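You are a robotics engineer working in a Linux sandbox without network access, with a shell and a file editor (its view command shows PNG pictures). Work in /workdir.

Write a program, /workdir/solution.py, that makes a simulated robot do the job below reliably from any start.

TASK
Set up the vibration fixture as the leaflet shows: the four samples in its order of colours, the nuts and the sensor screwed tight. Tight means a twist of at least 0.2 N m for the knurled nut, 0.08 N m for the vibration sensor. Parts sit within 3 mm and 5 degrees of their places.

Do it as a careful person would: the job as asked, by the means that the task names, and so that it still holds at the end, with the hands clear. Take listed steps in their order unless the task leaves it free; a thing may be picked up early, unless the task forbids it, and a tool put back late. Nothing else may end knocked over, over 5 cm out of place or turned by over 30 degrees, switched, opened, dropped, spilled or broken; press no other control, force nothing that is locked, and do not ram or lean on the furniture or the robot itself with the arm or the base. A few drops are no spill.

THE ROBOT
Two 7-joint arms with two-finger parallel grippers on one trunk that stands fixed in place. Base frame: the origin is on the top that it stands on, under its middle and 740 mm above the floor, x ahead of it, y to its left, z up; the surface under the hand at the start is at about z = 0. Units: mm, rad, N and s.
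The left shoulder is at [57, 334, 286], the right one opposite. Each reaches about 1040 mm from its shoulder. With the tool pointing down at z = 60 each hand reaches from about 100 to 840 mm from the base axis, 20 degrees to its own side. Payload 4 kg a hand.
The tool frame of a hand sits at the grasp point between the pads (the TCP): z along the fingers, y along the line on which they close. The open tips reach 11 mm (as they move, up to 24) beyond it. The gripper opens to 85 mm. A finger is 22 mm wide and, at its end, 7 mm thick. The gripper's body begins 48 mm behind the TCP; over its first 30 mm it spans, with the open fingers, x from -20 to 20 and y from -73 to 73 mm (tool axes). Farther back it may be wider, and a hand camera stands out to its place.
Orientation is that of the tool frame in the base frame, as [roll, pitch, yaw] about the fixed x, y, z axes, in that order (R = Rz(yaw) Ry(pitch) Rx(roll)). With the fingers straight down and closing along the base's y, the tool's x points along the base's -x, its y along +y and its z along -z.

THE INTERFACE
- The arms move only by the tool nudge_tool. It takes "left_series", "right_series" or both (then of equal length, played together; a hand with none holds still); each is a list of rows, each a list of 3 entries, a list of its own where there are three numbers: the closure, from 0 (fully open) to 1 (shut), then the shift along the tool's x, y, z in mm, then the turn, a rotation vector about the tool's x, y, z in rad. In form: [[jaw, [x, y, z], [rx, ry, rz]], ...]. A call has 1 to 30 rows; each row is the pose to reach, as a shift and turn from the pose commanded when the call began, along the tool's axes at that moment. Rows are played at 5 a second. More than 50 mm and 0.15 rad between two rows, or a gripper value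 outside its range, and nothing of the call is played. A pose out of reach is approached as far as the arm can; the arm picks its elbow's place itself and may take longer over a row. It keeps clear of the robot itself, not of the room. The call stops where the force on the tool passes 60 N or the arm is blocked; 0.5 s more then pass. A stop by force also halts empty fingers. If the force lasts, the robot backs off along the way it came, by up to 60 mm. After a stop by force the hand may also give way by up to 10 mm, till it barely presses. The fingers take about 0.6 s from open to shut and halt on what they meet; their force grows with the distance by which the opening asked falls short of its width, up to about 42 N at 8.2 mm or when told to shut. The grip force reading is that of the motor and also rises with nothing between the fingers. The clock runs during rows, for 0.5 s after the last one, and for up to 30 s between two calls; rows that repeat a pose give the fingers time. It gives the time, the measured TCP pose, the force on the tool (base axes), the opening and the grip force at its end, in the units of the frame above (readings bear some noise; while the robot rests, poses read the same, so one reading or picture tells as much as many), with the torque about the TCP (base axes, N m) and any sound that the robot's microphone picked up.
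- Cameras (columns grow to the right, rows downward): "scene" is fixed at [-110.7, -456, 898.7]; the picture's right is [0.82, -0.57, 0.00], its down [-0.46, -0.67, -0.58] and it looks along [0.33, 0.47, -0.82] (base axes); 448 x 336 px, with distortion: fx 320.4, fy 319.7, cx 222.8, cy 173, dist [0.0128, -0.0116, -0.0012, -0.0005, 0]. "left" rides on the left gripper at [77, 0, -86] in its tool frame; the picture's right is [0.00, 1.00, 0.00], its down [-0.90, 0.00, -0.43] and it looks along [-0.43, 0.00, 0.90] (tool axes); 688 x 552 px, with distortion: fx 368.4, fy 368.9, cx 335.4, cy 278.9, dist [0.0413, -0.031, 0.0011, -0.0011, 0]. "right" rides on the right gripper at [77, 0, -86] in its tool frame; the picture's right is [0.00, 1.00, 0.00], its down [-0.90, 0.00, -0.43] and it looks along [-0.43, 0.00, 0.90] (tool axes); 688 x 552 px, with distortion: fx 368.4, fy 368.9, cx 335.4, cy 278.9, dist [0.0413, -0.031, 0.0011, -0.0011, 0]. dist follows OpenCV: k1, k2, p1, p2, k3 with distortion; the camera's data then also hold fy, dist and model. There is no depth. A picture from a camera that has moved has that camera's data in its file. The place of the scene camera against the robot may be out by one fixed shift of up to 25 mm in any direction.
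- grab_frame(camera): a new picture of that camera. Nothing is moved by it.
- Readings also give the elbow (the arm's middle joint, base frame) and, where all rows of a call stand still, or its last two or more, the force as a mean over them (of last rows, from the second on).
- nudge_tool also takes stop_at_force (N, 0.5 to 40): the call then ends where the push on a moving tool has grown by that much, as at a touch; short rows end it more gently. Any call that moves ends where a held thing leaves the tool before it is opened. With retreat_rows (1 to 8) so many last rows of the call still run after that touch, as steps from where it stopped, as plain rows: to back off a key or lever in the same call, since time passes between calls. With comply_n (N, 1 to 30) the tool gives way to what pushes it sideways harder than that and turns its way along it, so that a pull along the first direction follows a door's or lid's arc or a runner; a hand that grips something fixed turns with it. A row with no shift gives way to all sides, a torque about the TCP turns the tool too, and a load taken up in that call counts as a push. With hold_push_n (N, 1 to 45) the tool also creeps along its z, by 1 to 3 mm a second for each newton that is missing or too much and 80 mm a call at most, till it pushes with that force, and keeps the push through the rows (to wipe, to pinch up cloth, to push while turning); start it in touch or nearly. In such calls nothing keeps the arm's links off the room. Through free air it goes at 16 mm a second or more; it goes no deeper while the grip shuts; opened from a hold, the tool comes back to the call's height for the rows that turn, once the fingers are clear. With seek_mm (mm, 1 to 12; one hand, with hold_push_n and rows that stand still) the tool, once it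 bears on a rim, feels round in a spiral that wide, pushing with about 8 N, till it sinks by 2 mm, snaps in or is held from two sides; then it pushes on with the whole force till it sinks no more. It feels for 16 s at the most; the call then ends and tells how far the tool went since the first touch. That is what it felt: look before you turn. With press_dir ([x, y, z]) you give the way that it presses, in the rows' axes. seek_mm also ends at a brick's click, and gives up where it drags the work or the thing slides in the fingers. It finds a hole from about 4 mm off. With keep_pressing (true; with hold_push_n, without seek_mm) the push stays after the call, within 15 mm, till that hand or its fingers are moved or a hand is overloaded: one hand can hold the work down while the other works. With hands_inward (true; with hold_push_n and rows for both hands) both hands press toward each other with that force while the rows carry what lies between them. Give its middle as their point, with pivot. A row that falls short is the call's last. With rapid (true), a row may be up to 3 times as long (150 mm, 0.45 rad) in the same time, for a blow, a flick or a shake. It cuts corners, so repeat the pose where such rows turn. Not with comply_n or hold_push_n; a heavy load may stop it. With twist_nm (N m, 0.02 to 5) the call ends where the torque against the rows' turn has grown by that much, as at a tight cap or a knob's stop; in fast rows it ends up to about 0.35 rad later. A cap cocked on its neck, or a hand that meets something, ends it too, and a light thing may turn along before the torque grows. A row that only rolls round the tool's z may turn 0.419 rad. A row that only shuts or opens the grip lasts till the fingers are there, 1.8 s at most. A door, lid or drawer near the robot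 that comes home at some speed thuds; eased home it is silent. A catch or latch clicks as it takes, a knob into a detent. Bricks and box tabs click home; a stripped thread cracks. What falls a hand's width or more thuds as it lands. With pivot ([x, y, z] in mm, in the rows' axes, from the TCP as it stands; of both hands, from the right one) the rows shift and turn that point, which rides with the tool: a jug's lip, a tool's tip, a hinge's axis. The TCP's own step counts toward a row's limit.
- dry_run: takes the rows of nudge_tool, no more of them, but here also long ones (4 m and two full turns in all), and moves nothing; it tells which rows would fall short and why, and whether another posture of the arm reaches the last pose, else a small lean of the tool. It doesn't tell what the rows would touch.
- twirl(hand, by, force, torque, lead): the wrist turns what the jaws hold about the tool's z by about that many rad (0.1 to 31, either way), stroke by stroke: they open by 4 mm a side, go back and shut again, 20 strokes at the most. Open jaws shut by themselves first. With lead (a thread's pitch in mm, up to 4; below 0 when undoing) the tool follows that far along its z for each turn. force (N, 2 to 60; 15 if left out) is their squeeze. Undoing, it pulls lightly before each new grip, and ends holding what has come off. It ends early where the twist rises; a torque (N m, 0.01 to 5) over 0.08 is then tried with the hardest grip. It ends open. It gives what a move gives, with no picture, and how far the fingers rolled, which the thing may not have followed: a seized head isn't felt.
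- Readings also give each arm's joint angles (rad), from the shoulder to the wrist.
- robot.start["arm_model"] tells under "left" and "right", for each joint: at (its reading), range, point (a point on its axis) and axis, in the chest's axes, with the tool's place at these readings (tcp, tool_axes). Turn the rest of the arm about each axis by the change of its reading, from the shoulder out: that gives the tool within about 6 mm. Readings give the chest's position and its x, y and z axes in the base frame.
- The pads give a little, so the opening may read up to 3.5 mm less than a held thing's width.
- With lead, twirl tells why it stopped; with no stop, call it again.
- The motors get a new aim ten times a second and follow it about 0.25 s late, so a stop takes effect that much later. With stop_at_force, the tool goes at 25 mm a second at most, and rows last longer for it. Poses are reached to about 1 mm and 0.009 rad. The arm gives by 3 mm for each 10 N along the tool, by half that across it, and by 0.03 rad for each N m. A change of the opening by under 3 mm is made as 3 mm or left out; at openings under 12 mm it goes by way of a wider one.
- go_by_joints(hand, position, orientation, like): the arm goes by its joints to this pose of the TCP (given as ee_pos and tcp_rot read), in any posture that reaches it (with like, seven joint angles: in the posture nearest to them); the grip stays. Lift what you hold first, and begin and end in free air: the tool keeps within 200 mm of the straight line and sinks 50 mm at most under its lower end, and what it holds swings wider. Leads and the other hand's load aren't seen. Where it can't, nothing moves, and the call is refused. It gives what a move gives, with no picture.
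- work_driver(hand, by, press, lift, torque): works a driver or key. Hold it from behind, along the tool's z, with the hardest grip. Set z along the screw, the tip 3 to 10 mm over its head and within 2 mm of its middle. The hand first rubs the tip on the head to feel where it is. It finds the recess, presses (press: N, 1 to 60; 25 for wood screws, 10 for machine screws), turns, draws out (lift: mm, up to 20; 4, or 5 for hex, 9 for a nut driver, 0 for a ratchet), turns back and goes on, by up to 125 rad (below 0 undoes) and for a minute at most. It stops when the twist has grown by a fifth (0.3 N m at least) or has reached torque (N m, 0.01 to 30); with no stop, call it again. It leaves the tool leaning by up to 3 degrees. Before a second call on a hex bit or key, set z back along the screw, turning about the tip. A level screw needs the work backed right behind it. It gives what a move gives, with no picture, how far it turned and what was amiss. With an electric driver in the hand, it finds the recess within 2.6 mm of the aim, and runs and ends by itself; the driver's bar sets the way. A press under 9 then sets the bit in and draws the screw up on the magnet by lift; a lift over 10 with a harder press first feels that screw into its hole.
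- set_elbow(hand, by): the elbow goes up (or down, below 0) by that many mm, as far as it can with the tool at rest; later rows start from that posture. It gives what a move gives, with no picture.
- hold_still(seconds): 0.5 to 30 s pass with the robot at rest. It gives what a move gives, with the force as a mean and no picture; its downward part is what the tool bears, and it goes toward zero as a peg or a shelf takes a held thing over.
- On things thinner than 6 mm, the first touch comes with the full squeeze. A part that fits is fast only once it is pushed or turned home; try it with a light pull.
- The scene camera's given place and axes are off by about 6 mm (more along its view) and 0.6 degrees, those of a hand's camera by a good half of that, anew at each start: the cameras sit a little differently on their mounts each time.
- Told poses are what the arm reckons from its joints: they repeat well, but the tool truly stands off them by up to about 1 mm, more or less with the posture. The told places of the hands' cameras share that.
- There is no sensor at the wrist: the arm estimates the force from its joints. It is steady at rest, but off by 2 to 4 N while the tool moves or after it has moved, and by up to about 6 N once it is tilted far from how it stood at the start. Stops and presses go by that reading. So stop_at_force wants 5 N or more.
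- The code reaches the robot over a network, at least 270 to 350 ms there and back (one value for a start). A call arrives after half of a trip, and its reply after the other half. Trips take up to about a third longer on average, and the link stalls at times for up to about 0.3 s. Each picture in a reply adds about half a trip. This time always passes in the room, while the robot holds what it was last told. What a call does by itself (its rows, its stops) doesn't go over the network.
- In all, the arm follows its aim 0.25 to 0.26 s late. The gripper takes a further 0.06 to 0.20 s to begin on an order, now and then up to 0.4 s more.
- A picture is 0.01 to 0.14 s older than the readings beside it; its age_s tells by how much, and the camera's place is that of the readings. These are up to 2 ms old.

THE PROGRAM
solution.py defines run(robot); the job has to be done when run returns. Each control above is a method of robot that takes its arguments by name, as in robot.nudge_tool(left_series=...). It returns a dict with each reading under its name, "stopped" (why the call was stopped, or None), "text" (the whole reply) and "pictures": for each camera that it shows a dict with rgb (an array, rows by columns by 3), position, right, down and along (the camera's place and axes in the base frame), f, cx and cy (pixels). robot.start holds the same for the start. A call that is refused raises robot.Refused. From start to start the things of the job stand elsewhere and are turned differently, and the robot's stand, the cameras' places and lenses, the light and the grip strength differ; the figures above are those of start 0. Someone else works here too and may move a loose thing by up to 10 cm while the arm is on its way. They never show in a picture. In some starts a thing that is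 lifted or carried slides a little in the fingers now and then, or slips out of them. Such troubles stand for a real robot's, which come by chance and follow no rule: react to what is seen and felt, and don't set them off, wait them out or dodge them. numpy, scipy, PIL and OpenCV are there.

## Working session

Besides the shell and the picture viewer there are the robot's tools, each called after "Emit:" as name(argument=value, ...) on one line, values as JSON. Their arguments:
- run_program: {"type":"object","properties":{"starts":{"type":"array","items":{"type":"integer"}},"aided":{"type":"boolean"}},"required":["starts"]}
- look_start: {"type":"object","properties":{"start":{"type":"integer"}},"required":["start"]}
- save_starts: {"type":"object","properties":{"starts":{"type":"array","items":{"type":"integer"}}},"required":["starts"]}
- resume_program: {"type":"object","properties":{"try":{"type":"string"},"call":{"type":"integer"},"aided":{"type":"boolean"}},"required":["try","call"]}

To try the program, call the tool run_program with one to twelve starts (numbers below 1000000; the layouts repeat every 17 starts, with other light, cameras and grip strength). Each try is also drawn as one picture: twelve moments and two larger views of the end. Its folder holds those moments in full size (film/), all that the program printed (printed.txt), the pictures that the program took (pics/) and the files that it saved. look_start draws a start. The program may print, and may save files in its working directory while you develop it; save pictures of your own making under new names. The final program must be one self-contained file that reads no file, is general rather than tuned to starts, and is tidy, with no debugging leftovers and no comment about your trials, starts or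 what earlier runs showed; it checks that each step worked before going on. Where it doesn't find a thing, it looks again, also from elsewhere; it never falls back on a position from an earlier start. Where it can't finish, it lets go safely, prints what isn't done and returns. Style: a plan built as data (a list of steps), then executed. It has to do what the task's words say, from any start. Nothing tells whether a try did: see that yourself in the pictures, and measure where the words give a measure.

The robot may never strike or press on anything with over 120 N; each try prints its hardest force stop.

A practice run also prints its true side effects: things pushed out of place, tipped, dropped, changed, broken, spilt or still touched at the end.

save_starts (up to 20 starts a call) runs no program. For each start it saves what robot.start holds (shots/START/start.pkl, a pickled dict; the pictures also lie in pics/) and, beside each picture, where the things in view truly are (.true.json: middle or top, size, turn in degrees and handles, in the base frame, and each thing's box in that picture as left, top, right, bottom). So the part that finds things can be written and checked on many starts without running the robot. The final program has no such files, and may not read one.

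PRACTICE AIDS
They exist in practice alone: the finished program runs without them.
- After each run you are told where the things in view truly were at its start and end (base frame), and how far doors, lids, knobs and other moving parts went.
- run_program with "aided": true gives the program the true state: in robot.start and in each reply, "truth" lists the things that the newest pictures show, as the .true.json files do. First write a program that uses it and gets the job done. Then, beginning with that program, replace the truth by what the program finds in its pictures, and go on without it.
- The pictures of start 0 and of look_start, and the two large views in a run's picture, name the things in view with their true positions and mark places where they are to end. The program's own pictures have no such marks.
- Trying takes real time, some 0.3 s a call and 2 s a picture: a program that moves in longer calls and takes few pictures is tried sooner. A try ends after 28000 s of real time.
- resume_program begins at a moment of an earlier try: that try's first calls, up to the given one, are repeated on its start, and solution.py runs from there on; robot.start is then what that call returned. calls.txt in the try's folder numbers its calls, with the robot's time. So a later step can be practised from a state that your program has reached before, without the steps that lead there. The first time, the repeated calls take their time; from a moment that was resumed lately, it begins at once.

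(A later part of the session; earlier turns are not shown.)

```bash
cd /workdir && cat dev/src/e_arm.py dev/src/a_geometry.py
```

```text
# ---------------------------------------------------------------------------------------------
# Moving the arms
# ---------------------------------------------------------------------------------------------

SIGHT_LINE = np.array((-np.sin(0.28), 0, np.cos(0.28)))
HIGH = 410.0


class Arm:
    """One arm with its gripper and camera."""

    def __init__(self, cell, side):
        self.cell, self.side = cell, side
        self.closure = 0.0
        self.mount, self.table_colour, self.tool_from_camera = np.eye(4), None, []
        self.load = self.grip = self.hold = None
        self.failed = []        # the tool poses that it did not get to, or in which it did not get hold of a part
        self.aim, self.way_back = self.tool, []
        self.rest = shift(290, 720 * SIDE[side], HIGH) @ pointing_down(2.0 * SIDE[side])

    def read(self, name):
        return np.array(self.cell.reading[f"{self.side}_{name}"])

    @property
    def tool(self):
        return frame(self.read("ee_pos"), Rotation.from_euler("xyz", self.read("tcp_rot")).as_rotvec())

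    @property
    def opening(self):
        return float(self.read("grip_width"))

    @property
    def other(self):
        return self.cell.arms["right" if self.side == "left" else "left"]

    def links(self, at_rest=False):
        """The moving links as obstacles: as they stand, or as they would at rest."""
        tool = self.rest if at_rest else self.tool
        elbow = postures(self.side, tool[None])[1][0, len(SWIVELS) // 2] if at_rest else self.read("elbow")
        wrist, palm, tips = apply(tool, [(0, 0, -WRIST_TO_TCP), (0, 0, -120), (0, 0, -50)])
        return [rod(shoulder(self.side), elbow, 55), rod(elbow, wrist, 50), rod(wrist, palm, 50), rod(palm, tips, 90)]

    def robot_around(self, at_rest=True):
        """The parts of the robot that this arm's hand has to keep clear of."""
        return MAST + column("left") + column("right") + self.other.links(at_rest)

    def postures(self, tools, at_rest=True):
        robot = MAST[2:] + column(self.other.side) + self.other.links(at_rest)
        return rated_postures(self.side, tools, robot, self.cell.walls())

    def strain(self, tools):
        return self.postures(tools)[0].min(1)

    def balls(self):
        """The hand and what it holds, as balls in the tool frame."""
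        centres, radii = hand_balls(min(self.opening, FULL_OPENING))
        if self.load is None:
            return centres, radii
        points = apply(self.hold, self.load.shape.skin)
        return np.vstack((centres, points)), np.r_[radii, np.full(len(points), 3.0)]

    # Rows

    def rows(self, poses):
        relative = inv(self.aim) @ poses
        rows, previous = [], np.zeros(3)
        for offset, turn in zip(origin(relative), turn_of(relative)):
            other_way = turn * (1 - 2 * PI / max(norm(turn), 1e-9))
            previous = min(turn, other_way, key=lambda choice: norm(choice - previous))
            rows.append([self.closure, offset.tolist(), previous.tolist()])
        return {f"{self.side}_series": rows}

    def reaches(self, poses):
        picked = np.unique(np.linspace(len(poses) - 1, 0, 30).round().astype(int))
        return "would fall short" not in self.cell.call("dry_run", **self.rows(poses[picked]))["text"]

    def play(self, poses, **options):
        """Plays the poses and tells whether a touch or a twist that was asked for has ended them.
        Rows count from the commanded pose, `aim`."""
        for first in range(0, len(poses), 22):
            piece = poses[first:first + 22]
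            reply = self.cell.call("nudge_tool", **self.rows(piece), **options)
            stopped, miss = reply["stopped"] or "", gap(piece[-1], self.tool)[0]
            self.aim = self.tool if stopped or miss > 3 else piece[-1]
            if "asked" in stopped:
                return True
            if stopped:
                raise Trouble(f"the {self.side} arm {stopped}")
            if miss > 3 and "out of reach" in reply["text"]:
                raise NoWay(f"the {self.side} arm fell short")
        return False

    def line(self, *goals, step=30.0, **options):
        return self.play(glide(self.aim, *goals, step=step), **options)

    def skill(self, control, **arguments):
        reply = self.cell.call(control, hand=self.side, **arguments)
        self.aim = self.tool
        return reply

    def set_opening(self, opening):
        self.closure = float(np.clip(1 - opening / FULL_OPENING, 0, 1))
        self.cell.call("nudge_tool", **self.rows(np.array([self.aim] * 2)))

    def feel_for_hole(self):
        """Presses straight down, and feels round in a spiral till what the hand holds sinks in."""
        self.cell.call("nudge_tool", **self.rows(np.array([self.aim] * 2)), hold_push_n=8, seek_mm=4,
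                       press_dir=(-self.aim[2, :3]).tolist())
        self.aim = self.tool

    # Postures

    @property
    def flipped(self):
        """Whether the shoulder has turned over, which leaves the upper arm little room to roll."""
        return abs(self.read("joint angles")[2]) > 1.9

    def ease_elbow(self):
        """Raises the elbow if it has sunk to one side without need."""
        (strain,), _ = self.postures(self.tool[None], at_rest=False)
        joints, elbow = (values[0, strain.argmin()] for values in postures(self.side, self.tool[None])[:2])
        sunk, rolled = elbow[2] - self.read("elbow")[2], abs(joints[2] - self.read("joint angles")[2])
        if np.isfinite(strain.min()) and not self.flipped and (sunk > 30 or sunk > 0 and rolled > 0.7):
            with suppress(Trouble):
                self.skill("set_elbow", by=float(sunk + 5))

    def rolls(self, tools):
        """The last joint's angle for each of these poses, with the elbow on top."""
        return postures(self.side, tools)[0][:, len(SWIVELS) // 2, 6]

    def roll_to(self, tools):
        return np.abs(self.rolls(tools) - self.rolls(self.tool[None]))

    # Routes

    def route_choices(self, goal):
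        """Lists of stations to the goal: direct, over the top or by the usual detours, and then by random ones."""
        start = station(self.tool)
        short = station(goal, start[3])
        ends = [short, short - (0, 0, 0, np.copysign(2 * PI, short[3] - start[3]), 0, 0)]
        top = max(start[2], short[2])
        heights = [top] + [height for height in (150, 200, 270, 350, HIGH) if height > top + 20]
        detours = ((250, 0), (380, 0), (430, 250), (430, -250), (540, 330 * SIDE[self.side]))

        def over(end, height, detour=None):
            rise, fall = np.r_[start[:2], height, start[3:]], np.r_[end[:2], height, end[3:]]
            middle = [] if detour is None else [np.r_[detour, height, (start[3:] + end[3:]) / 2]]
            return [start, rise, *middle, fall, end]

        yield ([[start, end] for end in ends] + [over(end, height) for end in ends for height in heights]
               + [over(end, height, detour) for end in ends for height in heights[:4] for detour in detours])
        for spread in (1, 1, 2, 2, 3, 3):
            choices = []
            for end in ends * 20:
                shares = np.sort(RANDOM.random((2, 1)), axis=0)
                scatter = RANDOM.normal(0, spread, (2, 6)) * (70, 70, 50, 0.3, 0.12, 0.12) + (30, 0, 60, 0, 0, 0)
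                choices.append([start, *(start + shares * (end - start) + scatter), end])
            yield choices

    def routes(self, goal):
        """Clear ways to the goal, the easiest first."""
        centres, radii = self.balls()
        things = self.cell.obstacles() + self.robot_around(at_rest=False)
        ends = apply(np.array([self.tool, goal]), centres)
        room_wanted = min(20.0, clearance(ends, radii, things).min() - 2)
        height_wanted = min(60.0, (ends[..., 2] - radii).min() - 2)

        def rating(stations, poses):
            strain = strain_along(*self.postures(poses, at_rest=False), self.read("joint angles")[6])
            tools = through(stations, 15.0)
            balls = apply(tools, centres)
            clear = (strain < 5000 and (balls[..., 2] - radii).min() >= height_wanted
                     and not winds_round(self.side, tools) and clearance(balls, radii, things).min() >= room_wanted)
            return len(poses) + 2 * (strain % 1000) + 30 * (strain // 1000) if clear else np.inf

        for choices in self.route_choices(goal):
            ways = [through(stations, 30.0 if self.load else 45.0) for stations in choices]
            ratings, rated, given = np.array([len(poses) for poses in ways], float), set(), 0
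            while given < 4 and np.isfinite(ratings.min()):
                index = ratings.argmin()
                if index in rated:
                    ratings[index], given = np.inf, given + 1
                    yield ways[index]
                else:
                    ratings[index] = rating(choices[index], ways[index])
                    rated.add(index)

    def follow_route(self, goal, *onward):
        self.ease_elbow()
        for poses in itertools.islice(self.routes(goal), 8):
            if self.reaches(np.concatenate((poses, glide(goal, *onward))) if onward else poses):
                self.way_back = [*poses[::-1], self.aim]
                with suppress(NoWay):
                    self.play(poses)
                    self.ease_elbow()
                    return True
                break
        return False

    def turn_back(self):
        """Goes back along the last route, as far as that is clear."""
        centres, radii = self.balls()
        poses, self.way_back = glide(self.aim, self.aim, *self.way_back, step=45.0), []
        balls = apply(poses, centres)
        room = clearance(balls, radii, self.cell.obstacles() + self.robot_around(at_rest=False))
        with suppress(NoWay):
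            self.play(poses[np.minimum.accumulate(np.minimum(room, (balls[..., 2] - radii).min(1))) > 5])

    def go_to_gate(self):
        """Goes high up before the shoulder, where the arm is free to change its posture."""
        for x, y in ((380, 290), (430, 150), (330, 420)):
            gates = shift(x, y * SIDE[self.side], HIGH) @ round_about(12) @ pointing_down()
            nearest = np.argsort(self.roll_to(gates) + np.abs(self.rolls(gates)))[:2]
            if any(self.follow_route(gate) for gate in gates[nearest]):
                return True
        return False

    def start_afresh(self):
        """Brings the arm by its joints into its usual posture."""
        if not self.go_to_gate():
            self.turn_back()
            if not self.go_to_gate():
                return
        goal = shift(470, 230 * SIDE[self.side], HIGH + 20) @ pointing_down(1.7 * SIDE[self.side])
        self.way_back = []
        with suppress(Trouble):
            self.skill("go_by_joints", position=origin(goal).tolist(),
                       orientation=Rotation.from_matrix(goal[:3, :3]).as_euler("xyz").tolist(),
                       like=postures(self.side, goal[None])[0][0, len(SWIVELS) // 2].tolist())

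    def travel(self, goal, *onward):
        """Brings the tool to the goal, in a posture from which it reaches the onward poses too."""
        if goal is not self.rest:
            self.other.park()
            self.cell.working = self
        if not self.flipped and self.follow_route(goal, *onward) and not self.flipped:
            return
        self.start_afresh()
        if not self.follow_route(goal, *onward):
            self.failed += onward[-1:]
            raise NoWay(f"the {self.side} hand finds no way to {origin(goal).round()}")

    def rise(self, height):
        """Straight up, as far as the arm can; gently at first, in case the hand is caught."""
        with suppress(NoWay):
            low = origin(self.tool)[2] < min(height, 125)
            if low and self.line(shift(z=14) @ self.aim, step=5.0, stop_at_force=15):
                raise Trouble(f"the {self.side} hand is caught")
            if origin(self.tool)[2] < height:
                self.line(shift(z=height - origin(self.aim)[2]) @ self.aim, step=20.0)

    @property
    def parked(self):
        return gap(self.tool, self.rest)[0] < 20

    def park(self):
        if not self.parked:
            self.travel(self.rest)

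    # Looking

    def view_choices(self, point, distance, along):
        """Tool poses from which the camera sees the point, best along the given line, and their costs."""
        turns = np.array([pointing_down(yaw, pitch, roll) for yaw in np.arange(12) * PI / 6
                          for pitch in (-0.55, -0.28, 0, 0.3, 0.6) for roll in (-0.4, 0, 0.4)])
        sight = turns[:, :3, :3] @ SIGHT_LINE
        eyes = point - distance * sight
        tools = frame(eyes - turns[:, :3, :3] @ CAMERA_AT) @ turns
        centres, radii = self.balls()
        balls = apply(tools, centres)
        around = self.robot_around()
        cost = self.strain(tools) + 6 * (1 - sight @ along) + 3 * (1 + turns[:, 2, 2])
        cost += 0.3 * self.roll_to(tools)
        for corner in ((0, 0, 0), (25, 25, 0), (25, -25, 0), (-25, 25, 0), (-25, -25, 0)):
            cost += 2.0 * hidden(point + corner + (0, 0, 5), eyes, around + self.cell.screens())
        cost[clearance(balls, radii, around + self.cell.obstacles()) < 20] = np.inf
        cost[(balls[..., 2] - radii).min(1) < 45] = np.inf
        return tools, cost

    def look(self):
        """Takes a picture. The camera's told place is steadier than the tool's, so the tool's is taken from it."""
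        picture = self.cell.call("grab_frame", camera=self.side)["pictures"][self.side]
        self.tool_from_camera.append(inv(told_camera(picture)) @ self.tool)
        self.aim = told_camera(picture) @ mean_pose(np.array(self.tool_from_camera))
        return View(picture, self, self.aim, self.opening, self.robot_around(at_rest=False) + self.links()[:2])


"""Sets up the vibration fixture as its leaflet shows.

The hand cameras are calibrated on the hole pattern of the base plate, the parts are found by
fitting their shapes to the pictures, and the job is a list of steps (see `plan`) that are
carried out and checked one by one. Units: mm, rad, N. Poses are 4 x 4 matrices.
"""
import itertools
from collections import namedtuple
from contextlib import suppress
from dataclasses import dataclass
from functools import cached_property, partial

import cv2
import numpy as np
from numpy.linalg import inv, norm
from scipy.ndimage import map_coordinates
from scipy.optimize import least_squares
from scipy.spatial import ConvexHull
from scipy.spatial.transform import Rotation

PI = np.pi
RANDOM = np.random.default_rng(0)


class Trouble(Exception):
    """Something did not work out; the step that met it may be tried again."""


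class NoWay(Trouble):
    """An arm can't get to a pose."""


# ---------------------------------------------------------------------------------------------
# Geometry
# ---------------------------------------------------------------------------------------------

def frame(position=(0, 0, 0), turn=(0, 0, 0)):
    """Pose, or stack of poses, from a position and a rotation vector."""
    position, turn = np.broadcast_arrays(np.asarray(position, float), np.asarray(turn, float))
    pose = np.tile(np.eye(4), position.shape[:-1] + (1, 1))
    pose[..., :3, :3] = Rotation.from_rotvec(np.array(turn)).as_matrix()
    pose[..., :3, 3] = position
    return pose


def shift(x=0, y=0, z=0):
    return frame((x, y, z))


def about(x=0, y=0, z=0):
    return frame(turn=(x, y, z))


def apply(pose, points):
    """Points (n, 3) carried by a pose or by each of a stack of poses."""
    return np.asarray(points) @ np.swapaxes(pose[..., :3, :3], -1, -2) + pose[..., None, :3, 3]


def origin(pose):
    return pose[..., :3, 3]


def turn_of(pose):
    return Rotation.from_matrix(pose[..., :3, :3]).as_rotvec()


def heading(pose):
    return np.arctan2(pose[1, 0], pose[0, 0])


def wrap(angle):
    return (angle + PI) % (2 * PI) - PI


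def gap(first, second):
    """Distance and angle between two poses."""
    between = inv(first) @ second
    return norm(origin(between)), norm(turn_of(between))


def moved_to(pose, position):
    return shift(*(position - origin(pose))) @ pose


def mean_pose(poses):
    return frame(origin(poses).mean(0), Rotation.from_matrix(poses[:, :3, :3]).mean().as_rotvec())


def round_about(count, axis=(0, 0, 1)):
    return frame(turn=np.arange(count)[:, None] * 2 * PI / count * np.array(axis))


def scattered(count, shifts, turns):
    """Random poses, with these spreads along and about the axes."""
    return frame(RANDOM.normal(0, shifts, (count, 3)), RANDOM.normal(0, turns, (count, 3)))


def pointing_down(yaw=0, pitch=0, roll=0):
    """Tool orientation. At yaw 0 the camera is on the robot's side and looks ahead;
    a positive pitch swings the fingers away from the camera's side."""
    return about(z=yaw) @ about(y=-pitch) @ about(x=roll) @ about(y=PI)


def station(tool, near_yaw=0.0):
    """A tool pose as x, y, z, the turn about the vertical and two components of the lean from it."""
    axis = np.cross(tool[:3, 2], (0, 0, 1))
    lean = axis / max(norm(axis), 1e-9) * np.arccos(np.clip(-tool[2, 2], -1, 1))
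    yaw = heading(frame(turn=-lean) @ tool @ about(y=PI))
    return np.r_[origin(tool), near_yaw + wrap(yaw - near_yaw), lean[:2]]


def through(stations, step=30.0, turn_step=0.12):
    """Evenly spaced tool poses from the first station (left out) through the others."""
    points = []
    for start, end in zip(stations, stations[1:]):
        way = end - start
        count = int(np.ceil(max(norm(way[:3]) / step, (abs(way[3]) + norm(way[4:])) / turn_step, 1e-6)))
        points += [start + way * row / count for row in range(1, count + 1)]
    points = np.array(points)
    return (frame(points[:, :3], np.c_[points[:, 4:], np.zeros(len(points))])
            @ frame(turn=points[:, 3:4] * (0, 0, 1)) @ about(y=PI))


def glide(start, *goals, step=30.0):
    """Tool poses along straight lines from the start through the goals."""
    stations = [station(start)]
    for goal in goals:
        stations.append(station(goal, stations[-1][3]))
    return through(stations, step)


Box = namedtuple("Box", "pose half radius", defaults=(0.0,))
Box.__doc__ = "An obstacle: a box with these half sizes, grown all round by a radius."


def box(low, high, radius=0.0):
    low, high = np.array(low, float), np.array(high, float)
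    return Box(frame((low + high) / 2), (high - low) / 2, radius)


def rod(start, end, radius):
    start, end = np.array(start, float), np.array(end, float)
    turn = Rotation.align_vectors([end - start], [(0, 0, 1)])[0].as_rotvec()
    return Box(frame((start + end) / 2, turn), np.array((0, 0, norm(end - start) / 2)), radius)


def placed(pose, boxes):
    return [Box(pose @ one.pose, one.half, one.radius) for one in boxes]


def clearance(centres, radii, boxes, enough=60.0):
    """Least distance, up to `enough`, from each set of balls (..., n, 3) to the boxes."""
    sets = centres.reshape(-1, *centres.shape[-2:])
    least = np.full(len(sets), enough)
    columns = np.ascontiguousarray(sets.transpose(2, 0, 1), np.float32)
    low, high = (columns - radii).min(2).T, (columns + radii).max(2).T
    for one in boxes:
        axes, middle = one.pose[:3, :3], origin(one.pose)
        reach = np.abs(axes) @ one.half + one.radius + least[:, None]
        near = ((low < middle + reach) & (high > middle - reach)).all(1)
        if near.any():
            local = np.tensordot(axes.T.astype(np.float32), columns[:, near], 1)
            out = np.abs(local - (middle @ axes)[:, None, None]) - one.half[:, None, None]
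            distance = np.sqrt((np.maximum(out, 0) ** 2).sum(0)) + np.minimum(out.max(0), 0)
            least[near] = np.minimum(least[near], (distance - radii).min(1) - one.radius)
    return least.reshape(centres.shape[:-2])


def hidden(eye, points, boxes, margin=0.0):
    """Which of the points have a box between them and the eye, or lie in one."""
    found = np.zeros(len(points), bool)
    rays = np.ascontiguousarray((points - eye).T)
    directions = rays / (np.sqrt((rays ** 2).sum(0)) + 1e-9)
    for one in boxes:
        half, towards = one.half + one.radius + margin, origin(one.pose) - eye
        slack = towards @ towards - half @ half
        near = np.flatnonzero(towards @ directions > (np.sqrt(slack) if slack > 0 else -np.inf))
        if len(near):
            middle, way = towards @ one.pose[:3, :3], one.pose[:3, :3].T @ rays[:, near] + 1e-9
            low, high = (middle - half)[:, None] / way, (middle + half)[:, None] / way
            enter, leave = np.minimum(low, high).max(0), np.maximum(low, high).min(0)
            found[near] |= (enter < leave) & (enter < 1) & (leave > 0)
    return found
```

```bash
cd /workdir && cat dev/src/d_vision.py
```

```text
# ---------------------------------------------------------------------------------------------
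# Pictures
# ---------------------------------------------------------------------------------------------

# Ranges of lightness, warmth and greenness, each as the logarithm of a ratio to the table's.
MATERIALS = {
    "table": ((-0.5, -0.07, -0.04), (0.5, 0.07, 0.04)),
    "grey": ((-0.9, -0.5, -0.15), (3, -0.1, 0.06)),
    "steel": ((-1.0, -0.5, -0.15), (3, -0.08, 0.06)),
    "white": ((-0.15, -0.4, -0.15), (3, -0.08, 0.06)),
    "black": ((-5, -0.6, -0.2), (-0.6, -0.04, 0.1)),
    "red": ((-5, 0.4, -2), (3, 3, -0.25)),
    "blue": ((-1.6, -3, -0.4), (3, -0.55, 0.2)),
    "green": ((-5, -3, 0.25), (3, -0.2, 2)),
    "gold": ((-5, 0.25, 0.06), (3, 3, 0.36)),
    "yellow": ((-5, 0.3, 0.2), (3, 3, 2)),
}
GREYS, YELLOWS = {"grey", "steel", "white"}, {"gold", "yellow"}


def told_camera(picture):
    return np.r_[np.c_[picture["right"], picture["down"], picture["along"], picture["position"]], [(0, 0, 0, 1)]]


class View:
    """A picture from a hand camera, with the place of the camera and of what blocks its sight."""

    def __init__(self, picture, arm, tool, opening, screens):
        self.rgb, self.arm, self.tool, self.told = picture["rgb"], arm, tool, told_camera(picture)
        self.focal = np.array((picture["f"], picture.get("fy", picture["f"])))
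        self.centre = np.array((picture["cx"], picture["cy"]))
        self.distortion = np.array(picture.get("dist", np.zeros(5)), float)
        self.screens = placed(tool, finger_boxes(opening)) + screens
        self.tones = cv2.GaussianBlur(np.log(self.rgb.astype(np.float32) + 25), (0, 0), 0.7)

    @property
    def camera(self):
        return self.told @ self.arm.mount

    @property
    def eye(self):
        return origin(self.camera)

    def project(self, points, camera=None):
        camera = self.camera if camera is None else camera
        local = (points - origin(camera)) @ camera[:3, :3]
        depth = np.maximum(local[..., 2], 1e-3)
        x, y = np.clip(local[..., 0] / depth, -1.3, 1.3), np.clip(local[..., 1] / depth, -1.3, 1.3)
        k1, k2, p1, p2, k3 = self.distortion
        r2 = x * x + y * y
        scale = 1 + r2 * (k1 + r2 * (k2 + r2 * k3))
        bent = (x * scale + 2 * p1 * x * y + p2 * (r2 + 2 * x * x), y * scale + p1 * (r2 + 2 * y * y) + 2 * p2 * x * y)
        return np.stack(bent, -1) * self.focal + self.centre

    def on_level(self, pixels, height):
        """Where the rays through these pixels meet a level plane."""
        matrix = np.r_[np.c_[np.diag(self.focal), self.centre], [(0, 0, 1)]]
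        flat = cv2.undistortPoints(np.asarray(pixels, np.float32).reshape(-1, 1, 2), matrix, self.distortion)[:, 0]
        rays = np.c_[flat, np.ones(len(flat))] @ self.camera[:3, :3].T
        return self.eye + rays * ((height - self.eye[2]) / np.minimum(rays[:, 2:], -0.02))

    def shows(self, points, screens=(), border=3):
        pixels = self.project(points)
        inside = (pixels > border).all(1) & (pixels < np.array(self.rgb.shape[1::-1]) - 1 - border).all(1)
        inside[inside] = ~hidden(self.eye, points[inside], self.screens + list(screens), 0.3)
        return inside

    def sight(self, height, screens=()):
        """A mask of the pixels in which the level at this height is not blocked."""
        rows, columns = self.rgb.shape[:2]
        grid = np.mgrid[1.5:columns:4, 1.5:rows:4].T
        points = self.on_level(grid.reshape(-1, 2), height)
        free = ~hidden(self.eye, points, self.screens + list(screens), 1.0)
        return cv2.resize(free.reshape(grid.shape[:2]).astype(np.float32), (columns, rows))

    def colours(self):
        """Lightness, warmth and greenness of each pixel, against those of the table near it."""
        tones = cv2.GaussianBlur(np.log(self.rgb.astype(np.float32) + 12), (0, 0), 1.0)
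        colours = tones @ np.array(((1 / 3, 1, -0.5), (1 / 3, 0, 1), (1 / 3, -1, -0.5)), np.float32)
        if self.arm.table_colour is None:
            samples = colours[self.sight(0) > 0.9][::7]
            typical = samples[np.argsort(samples[:, 1])[int(0.75 * len(samples))]]
            for _ in range(4):
                typical = np.median(samples[(np.abs(samples - typical) < (0.5, 0.07, 0.04)).all(1)], axis=0)
            self.arm.table_colour = typical
        colours -= self.arm.table_colour
        table = cv2.inRange(colours, *MATERIALS["table"]) / np.float32(255)
        overall = (table * colours[..., 0]).sum() / (table.sum() + 100)
        nearby = [cv2.blur(image, (61, 61)) for image in (table * colours[..., 0], table)]
        colours[..., 0] -= (nearby[0] + 0.05 * overall) / (nearby[1] + 0.05)
        return colours

    @cached_property
    def masks(self):
        colours = self.colours()
        return {look: np.packbits(cv2.inRange(colours, *span), axis=1) for look, span in MATERIALS.items()}

    def material(self, look):
        """An image that is 1 where the picture shows this material."""
        return np.unpackbits(self.masks[look], axis=1, count=self.rgb.shape[1]).astype(np.float32)


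def read_at(image, pixels):
    """The image's values at an array (rows, columns, 2) of pixel positions."""
    return cv2.remap(image, pixels.astype(np.float32), None, cv2.INTER_LINEAR, borderMode=cv2.BORDER_REPLICATE)


def edge_profiles(view, shape, pose, axes, reach, screens):
    """For each edge point in view: the contrast along its normal, in half pixels, and the
    pixels by which a shift or turn of the thing about the axes moves it along that normal."""
    points, directions = shape.outline(apply(inv(pose), [view.eye])[0])
    points, directions = apply(pose, points), directions @ pose[:3, :3].T
    shown = view.shows(points, screens)
    points, directions = points[shown], directions[shown]
    if not len(points):
        return np.zeros((0, 4 * reach + 1)), np.zeros((0, 6))
    pixels = view.project(points)
    tangent = view.project(points + 0.1 * directions) - pixels
    tangent /= norm(tangent, axis=1, keepdims=True) + 1e-9
    normal = tangent[:, ::-1] * (1, -1)
    steps = np.arange(-2 * reach - 1, 2 * reach + 2)[:, None] / 2
    line = pixels[:, None] + steps * normal[:, None]
    tones = sum(read_at(view.tones, line + side * tangent[:, None]) for side in (-1.2, 0, 1.2)) / 3
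    change = tones[:, 2:] - tones[:, :-2]
    contrast = np.sqrt(change.mean(-1) ** 2 + 4 * change.var(-1))
    motions = [np.broadcast_to(axis, points.shape) for axis in axes.T]
    motions += [np.cross(axis, points - origin(pose)) for axis in axes.T]
    rates = [((view.project(points + 0.002 * motion) - pixels) * normal).sum(1) / 0.002 for motion in motions]
    return contrast, np.array(rates).T


def fit_edges(views, shape, pose, spread, axes=np.eye(3), screens=()):
    """Lays the shape's edges onto those in the pictures. The spread says how far the pose may be
    off, along and about the axes. Gives the pose and the share of edge points that found an edge,
    with those counted apart that fix the pose along the first axis and along the second."""
    spread, total, support = np.array(spread, float), np.zeros(6), 0.0
    for reach in (14, 4, 3):
        found = [edge_profiles(view, shape, pose, axes, reach, screens) for view in views]
        contrast, rates = (np.vstack(part) for part in zip(*found))
        if len(rates) < 15:
            return pose, 0.0
        rates, strength = rates * spread, contrast / (contrast + 0.06)
        offsets = np.arange(-2 * reach, 2 * reach + 1) / 2
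        step = best_guess(strength, rates, reach) if reach > 5 else np.zeros(6)
        left, middle, right = contrast[:, :-2], contrast[:, 1:-1], contrast[:, 2:]
        peaks = np.where((middle >= left) & (middle > right), strength[:, 1:-1], 0)
        places = offsets[1:-1] + 0.25 * (left - right) / np.minimum(left - 2 * middle + right, -1e-9)
        rows = np.arange(len(rates))
        for width in (1.5, 1.0, 0.7, 0.7):
            liking = peaks ** 2 * np.exp(-0.5 * ((places - (rates @ step)[:, None]) / width) ** 2)
            best = liking.argmax(1)
            weighted = rates.T * liking[rows, best]
            misses = places[rows, best].clip(-reach, reach)
            step = np.linalg.solve(weighted @ rates + np.eye(6), weighted @ misses - total)
        bearing = np.c_[np.ones(len(rates)), rates[:, :2] ** 2 + 1e-9]
        shares = (liking[rows, best] > 0.07) @ bearing / bearing.sum(0)
        support = (shares[0] + shares.min()) / 2
        total += step
        move = step * spread
        pose = moved_to(frame(turn=axes @ move[3:]) @ pose, origin(pose) + axes @ move[:3])
    return pose, support


def best_guess(strength, rates, reach):
    """The step, in units of the spread, that puts the most contrast under the edge points."""
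    smooth = cv2.GaussianBlur(strength.astype(np.float32), (7, 1), 1.5) ** 2
    smooth = np.pad(smooth, ((0, 0), (1, 1)), constant_values=np.median(smooth))
    picked = RANDOM.permutation(len(rates))[:250]
    guesses = RANDOM.normal(0, 1, (2500, 6)) * RANDOM.choice((0.3, 1), (2500, 1))
    for scatter in (0.3, 0.15, 0.07, 0):
        columns = np.clip(np.rint(2 * (guesses @ rates[picked].T + reach)).astype(int) + 1, 0, smooth.shape[1] - 1)
        score = smooth[picked, columns].mean(1) * (1 - 0.004 * (guesses ** 2).sum(1))
        leaders = guesses[np.argsort(-score)[:30]]
        guesses = np.vstack((leaders, np.repeat(leaders, 30, 0) + RANDOM.normal(0, scatter, (900, 6))))
    return leaders[0]


def silhouettes(view, shape, pose):
    """The material and the outline in the picture of each piece of the shape, the lowest first,
    and the outlines of the holes that show."""
    def drawn(points):
        return cv2.convexHull(view.project(points).astype(np.float32))[:, 0]

    solids = sorted(shape.solids, key=lambda solid: apply(pose, solid.points)[:, 2].max())
    pieces = [(solid.look, solid.coloured(pose, view.eye)) for solid in solids]
    eye = apply(inv(pose), [view.eye])[0]
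    return ([(look, drawn(points)) for look, points in pieces if look and len(points)],
            [drawn(apply(pose, rim)) for rim, facing in shape.rims if (eye - rim[0]) @ facing > 0])


def cut_out(image, corner, scale, size):
    matrix = scale * np.c_[np.eye(2), -corner]
    return cv2.warpAffine(image, matrix, tuple(int(length) for length in size), flags=cv2.INTER_LINEAR)


def match(view, sight, shape, pose, slack, least_shown=0.75):
    """Slides the shape's silhouette over the picture by up to `slack` mm. Gives how well its
    materials fill it and end at its rim (1 at best), and the pose where they do so best."""
    pieces, holes = silhouettes(view, shape, pose)
    if not pieces:
        return 0.0, pose
    corners = np.vstack([outline for _, outline in pieces])
    scale = min(1.0, 80 / np.ptp(corners, axis=0).max())
    hull = cv2.convexHull(corners)
    rim = max(2, round(scale * cv2.contourArea(hull) / (cv2.arcLength(hull, True) + 1)))
    corner = corners.min(0) - (rim + 2) / scale
    size = np.ceil(scale * np.ptp(corners, axis=0)).astype(int) + 2 * rim + 5
    looks = list({look for look, _ in pieces})
    labels = np.zeros(size[::-1], np.uint8)
    for label, outline in [(looks.index(look) + 1, outline) for look, outline in pieces] + [(0, one) for one in holes]:
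        cv2.fillConvexPoly(labels, np.rint(16 * scale * (outline - corner)).astype(np.int32), label, shift=4)
    body = (labels > 0).astype(np.uint8)
    outside = 1 - cv2.dilate(body, np.ones((3, 3)))
    slide = int(scale * slack * view.focal[0] / norm(view.eye - origin(pose)))
    window = partial(cut_out, corner=corner - slide / scale, scale=scale, size=size + 2 * slide)
    free, gain, weights = window(sight), 0.0, np.zeros(labels.shape, np.float32)
    for index, look in enumerate(looks, 1):
        inside = (labels == index).astype(np.uint8)
        around = cv2.dilate(inside, cv2.getStructuringElement(cv2.MORPH_ELLIPSE, (2 * rim + 3,) * 2)) * outside
        weight = 1 / np.sqrt(inside.sum() + 10)
        weights += weight * inside
        gain += weight * cv2.matchTemplate(window(view.material(look)) * free, np.float32(inside - 0.6 * around),
                                           cv2.TM_CCORR)
    score = gain / np.maximum(cv2.matchTemplate(free, weights, cv2.TM_CCORR), least_shown * weights.sum() + 1e-6)
    _, best, _, place = cv2.minMaxLoc(score)
    pixel = view.project(origin(pose))
    start, end = view.on_level([pixel, pixel + (np.array(place) - slide) / scale], origin(pose)[2])
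    return best, shift(*(end - start)) @ pose


def patches(view, sight, look, height, size):
    """Points at this height where the picture shows the material over about this size."""
    pixels = size * view.focal[0] / (view.eye[2] - height)
    density = cv2.GaussianBlur(view.material(look) * sight, (0, 0), np.clip(pixels / 4, 1.5, 20))
    density += 1e-4 * RANDOM.random(density.shape, np.float32)
    peaks = (density > 0.4) & (density == cv2.dilate(density, np.ones((int(1.5 * pixels) | 1,) * 2)))
    return view.on_level(np.argwhere(peaks)[:, ::-1], height) if peaks.any() else np.zeros((0, 3))


def best_match(view, sight, shape, rest, point, turns, slack):
    """The best match of a shape that lies in the pose `rest`, turned, near this point."""
    def tried(centre, yaws, slack):
        poses = [shift(*centre[:2]) @ about(z=yaw) @ rest for yaw in yaws]
        found = [(*match(view, sight, shape, pose, slack), yaw) for pose, yaw in zip(poses, yaws)]
        return max(found, key=lambda one: one[0])

    score, pose, yaw = tried(point, turns, slack)
    if score > 0.2:
        step = turns[1] - turns[0] if len(turns) > 1 else 0.0
        score, pose, yaw = tried(origin(pose), np.unique(yaw + step * np.arange(-3, 4) / 4), 0.3 * slack)
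    return score, pose


def mark_shows(view, part, pose):
    """Whether the picture shows the part's mark at this pose (1) or that it is not there (-1); 0 if it is hidden."""
    contrast, _ = edge_profiles(view, part.mark, pose, np.eye(3), 1, placed(pose, part.shape.boxes[:1]))
    return np.log(np.percentile(contrast.max(1), 30) / 0.018 + 1e-6).clip(-1, 1) if len(contrast) > 30 else 0.0


def unexplained(view, look, known):
    """An image that is 1 where the picture shows a stray thing of this material, -2 where it does not, and 0 where
    a known thing (a shape and its pose) looks the same. Among greys, only unexpected edges give a thing away,
    and so it is with steel, which mirrors what is round it."""
    alike, outlines = (np.zeros(view.rgb.shape[:2], np.uint8) for _ in range(2))
    for shape, pose in known:
        for material, outline in silhouettes(view, shape, pose)[0]:
            corners = np.rint(outline).astype(np.int32)
            cv2.polylines(outlines, [corners], True, 1, 7)
            if look in (material, "steel") or {material, look} <= GREYS or {material, look} <= YELLOWS:
                cv2.fillConvexPoly(alike, corners, 1)
        for pixel in view.project(apply(pose, shape.outline(apply(inv(pose), [view.eye])[0])[0])):
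            cv2.circle(outlines, np.rint(pixel).astype(int).tolist(), 4, 1, -1)
    alike, lightness, like_known = cv2.dilate(alike, np.ones((5, 5))), view.tones.mean(2), 0.0
    if look in GREYS:
        edges = (np.abs(lightness - cv2.GaussianBlur(lightness, (0, 0), 2)) > 0.02) & (outlines == 0)
        like_known = np.interp(cv2.GaussianBlur(np.float32(edges), (0, 0), 4), (0, 0.125, 0.25), (-2, 0, 1))
    shown = cv2.dilate(view.material(look), np.ones((3, 3))) + alike * (look == "steel")
    return np.float32(np.where(shown, np.where(alike, like_known, 1), -2))


class StrayVolume:
    """The space round a point in which the views agree that a stray part of this kind may be."""

    STEP = 4.0

    def __init__(self, cell, views, part, point):
        known = [(PLATE, cell.plate), *((other.seen_as, other.pose) for other in cell.parts if other.pose is not None)]
        grid = np.moveaxis(np.mgrid[-50:50, -50:50, 0:28], 0, -1) * self.STEP + (*point[:2], 0)
        self.views, self.part, self.screens = views, part, cell.screens() + cell.part_boxes()
        self.points, self.field = grid.reshape(-1, 3), np.zeros(grid.shape[:3])
        for view in views:
            signs = unexplained(view, part.look, known)
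            signs = np.minimum(signs, np.float32(view.sight(0, cell.walls()) > 0.99))
            signs = read_at(signs, view.project(self.points).reshape(len(grid), -1, 2)).ravel()
            self.field += (signs * view.shows(self.points, self.screens)).reshape(self.field.shape) / len(views)
        self.inner = np.vstack([RANDOM.dirichlet(np.full(len(solid.points), 1.5 / len(solid.points)), 30) @ solid.points
                                for solid in part.shape.solids if solid.look == part.look])

    def filling(self, poses):
        places = np.moveaxis(apply(poses, self.inner) - self.points[0], -1, 0) / self.STEP
        return map_coordinates(self.field, places, order=1, cval=-2).mean(-1)

    def tumbled(self, places):
        """The part at these places, each time in one of the ways in which it lies, but turned and tipped by chance."""
        poses = scattered(len(places), 0, 0.25) @ scattered(len(places), 0, (0, 0, 9))
        poses = poses @ RANDOM.choice(self.part.rests, len(places))
        poses[:, :3, 3] = places
        return poses

    def fullest(self):
        """Poses in which the part fills the volume well, the best first."""
        poses = self.tumbled(RANDOM.choice(self.points[np.argsort(-self.field.ravel())[:1500]], 20000))
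        poses = poses[np.argsort(-self.filling(poses))[:200]]
        for spread in (8, 8, 5, 5, 3, 3, 2, 1):
            steps = scattered(25, spread, spread / max(self.part.shape.radius, 50))
            tried = poses[:, None] @ np.concatenate(([np.eye(4)], steps))
            poses = tried[np.arange(len(poses)), self.filling(tried).argmax(1)]
        return poses[np.argsort(-self.filling(poses))]

    def fitted(self, pose):
        shape = self.part.shape
        turn = min(4 / shape.radius, 0.2)
        pose, support = fit_edges(self.views, shape, pose, (3, 3, 3, turn, turn, turn), screens=self.screens)
        return support + 0.4 * min(self.filling(pose[None])[0], 0.4), pose

    def best(self):
        """How sure the best find is, and its pose. A small part fills the volume however it is turned."""
        poses = self.fullest()
        poses = [*poses[:120:2], *self.tumbled(origin(poses[:160 if self.part.shape.radius < 40 else 1]))]
        for count in (15, 4, 1):
            scores, poses = zip(*sorted(map(self.fitted, poses), key=lambda one: -one[0])[:count])
        return scores[0], poses[0]


def dark_dots(view):
    """The middles of the small dark spots in the picture."""
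    grey = cv2.cvtColor(view.rgb, cv2.COLOR_RGB2GRAY).astype(np.float32)
    ground = cv2.morphologyEx(cv2.GaussianBlur(grey, (0, 0), 0.8), cv2.MORPH_CLOSE,
                              cv2.getStructuringElement(cv2.MORPH_ELLIPSE, (17, 17)))
    darkness = 1 - grey / (ground + 1)
    stats = cv2.connectedComponentsWithStats(((darkness > 0.22) & (ground > 60)).astype(np.uint8))[2]
    middles = [(-99, -99)]
    for x, y, width, height, area in stats[1:]:
        if area > max(4, 0.5 * width * height) and max(width, height) < 16 and min(x, y) > 2:
            moments = cv2.moments(np.clip(darkness[y - 2:y + height + 2, x - 2:x + width + 2] - 0.1, 0, 1))
            middles.append((x - 2 + moments["m10"] / moments["m00"], y - 2 + moments["m01"] / moments["m00"]))
    return np.array(middles)


def plate_dots(view, plate, screens=()):
    """The plate's holes that the picture shows, in the plate's frame, and their pixels."""
    dots, points = dark_dots(view), apply(plate, PLATE_DOTS)
    offsets = dots - view.project(points)[:, None]
    shown = view.shows(points, screens, border=10)
    near = offsets[shown][norm(offsets[shown], axis=2) < 8 * view.focal[0] / norm(view.eye - origin(plate))]
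    misses = [norm(offsets - common, axis=2) for common in near] or [norm(offsets, axis=2)]
    miss = min(misses, key=lambda one: one.min(1).clip(0, 3).sum())
    paired = shown & (miss.min(1) < 3)
    return PLATE_DOTS[paired], dots[miss.argmin(1)[paired]]


def calibrate(sightings, plate):
    """From views of the plate's holes: how the camera sits on its mount, and the plate's pose."""
    spread = np.array((4, 4, 7, 0.01, 0.01, 0.01, 20, 20, 0.1, 0.002, 0.002, 0.1))

    def poses(values):
        values = values * spread
        return frame(values[:3], values[3:6]), plate @ frame(values[6:9], values[9:])

    def errors(values):
        mount, pose = poses(values)
        return np.concatenate([(view.project(apply(pose, points), view.told @ mount) - pixels).ravel() / 0.5
                               for view, points, pixels in sightings] + [values])

    solution = least_squares(errors, np.zeros(12), loss="soft_l1")
    return *poses(solution.x), 0.5 * np.median(np.abs(solution.fun[:-12]))


def leaflet_behind(view, plate):
    """The pose that best puts the leaflet's lower edge between paper and table, and how well it does."""
    along = np.linspace(-204, 204, 24)
    probes = [(3, y, 5) for y in along] + [(-9, y, 0) for y in along] + [(0, y, 0) for y in (-222, 222)]
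    grid = np.mgrid[110:280:4, -100:260:7, -0.24:0.25:0.02].reshape(3, -1).T
    poses = plate @ frame(np.c_[grid[:, :2], np.full(len(grid), -PLATE_TOP)], grid[:, 2:] * (0, 0, 1))
    columns, rows = np.rint(view.project(apply(poses, probes))).astype(int).T
    paper, table = (cv2.blur(view.material(look), (3, 3))[rows.clip(0, view.rgb.shape[0] - 1),
                                                           columns.clip(0, view.rgb.shape[1] - 1)].T
                    for look in ("white", "table"))
    score = 0.85 * (paper[:, :24] * table[:, 24:48]).mean(1) + 0.15 * table[:, 48:].mean(1)
    return poses[score.argmax()], score.max()


def colour_order(view, leaflet):
    """The samples' colours from left to right in the leaflet's view from above, or None if unclear."""
    up, left = np.mgrid[-25:25:0.5, -60:60:0.5]
    points = apply(leaflet @ LEANING, np.stack((0 * up, left + PANEL_AT[0], up + PANEL_AT[1]), -1).reshape(-1, 3))
    pixels = view.project(points).reshape(*up.shape, 2)
    shares = {look: read_at(view.material(look), pixels) for look in ("gold", "red", "blue", "green")}
    bars = shares.pop("gold")
    if bars.mean() < 0.06 or not view.shows(points[::20]).all():
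        return None
    shares["white"] = 1 - sum(shares.values())
    up, left = up - np.average(up, weights=bars), left - np.average(left, weights=bars)
    collars = [(np.abs(up) < 3.5) & (np.abs(left - PANEL_SCALE * vee) < 3) for vee in VEES]
    order = [max(shares, key=lambda look: shares[look][collar].mean()) for collar in collars]
    clear = all(shares[look][collar].mean() > 0.6 for look, collar in zip(order, collars))
    return order if clear and len(set(order)) == len(VEES) else None
```

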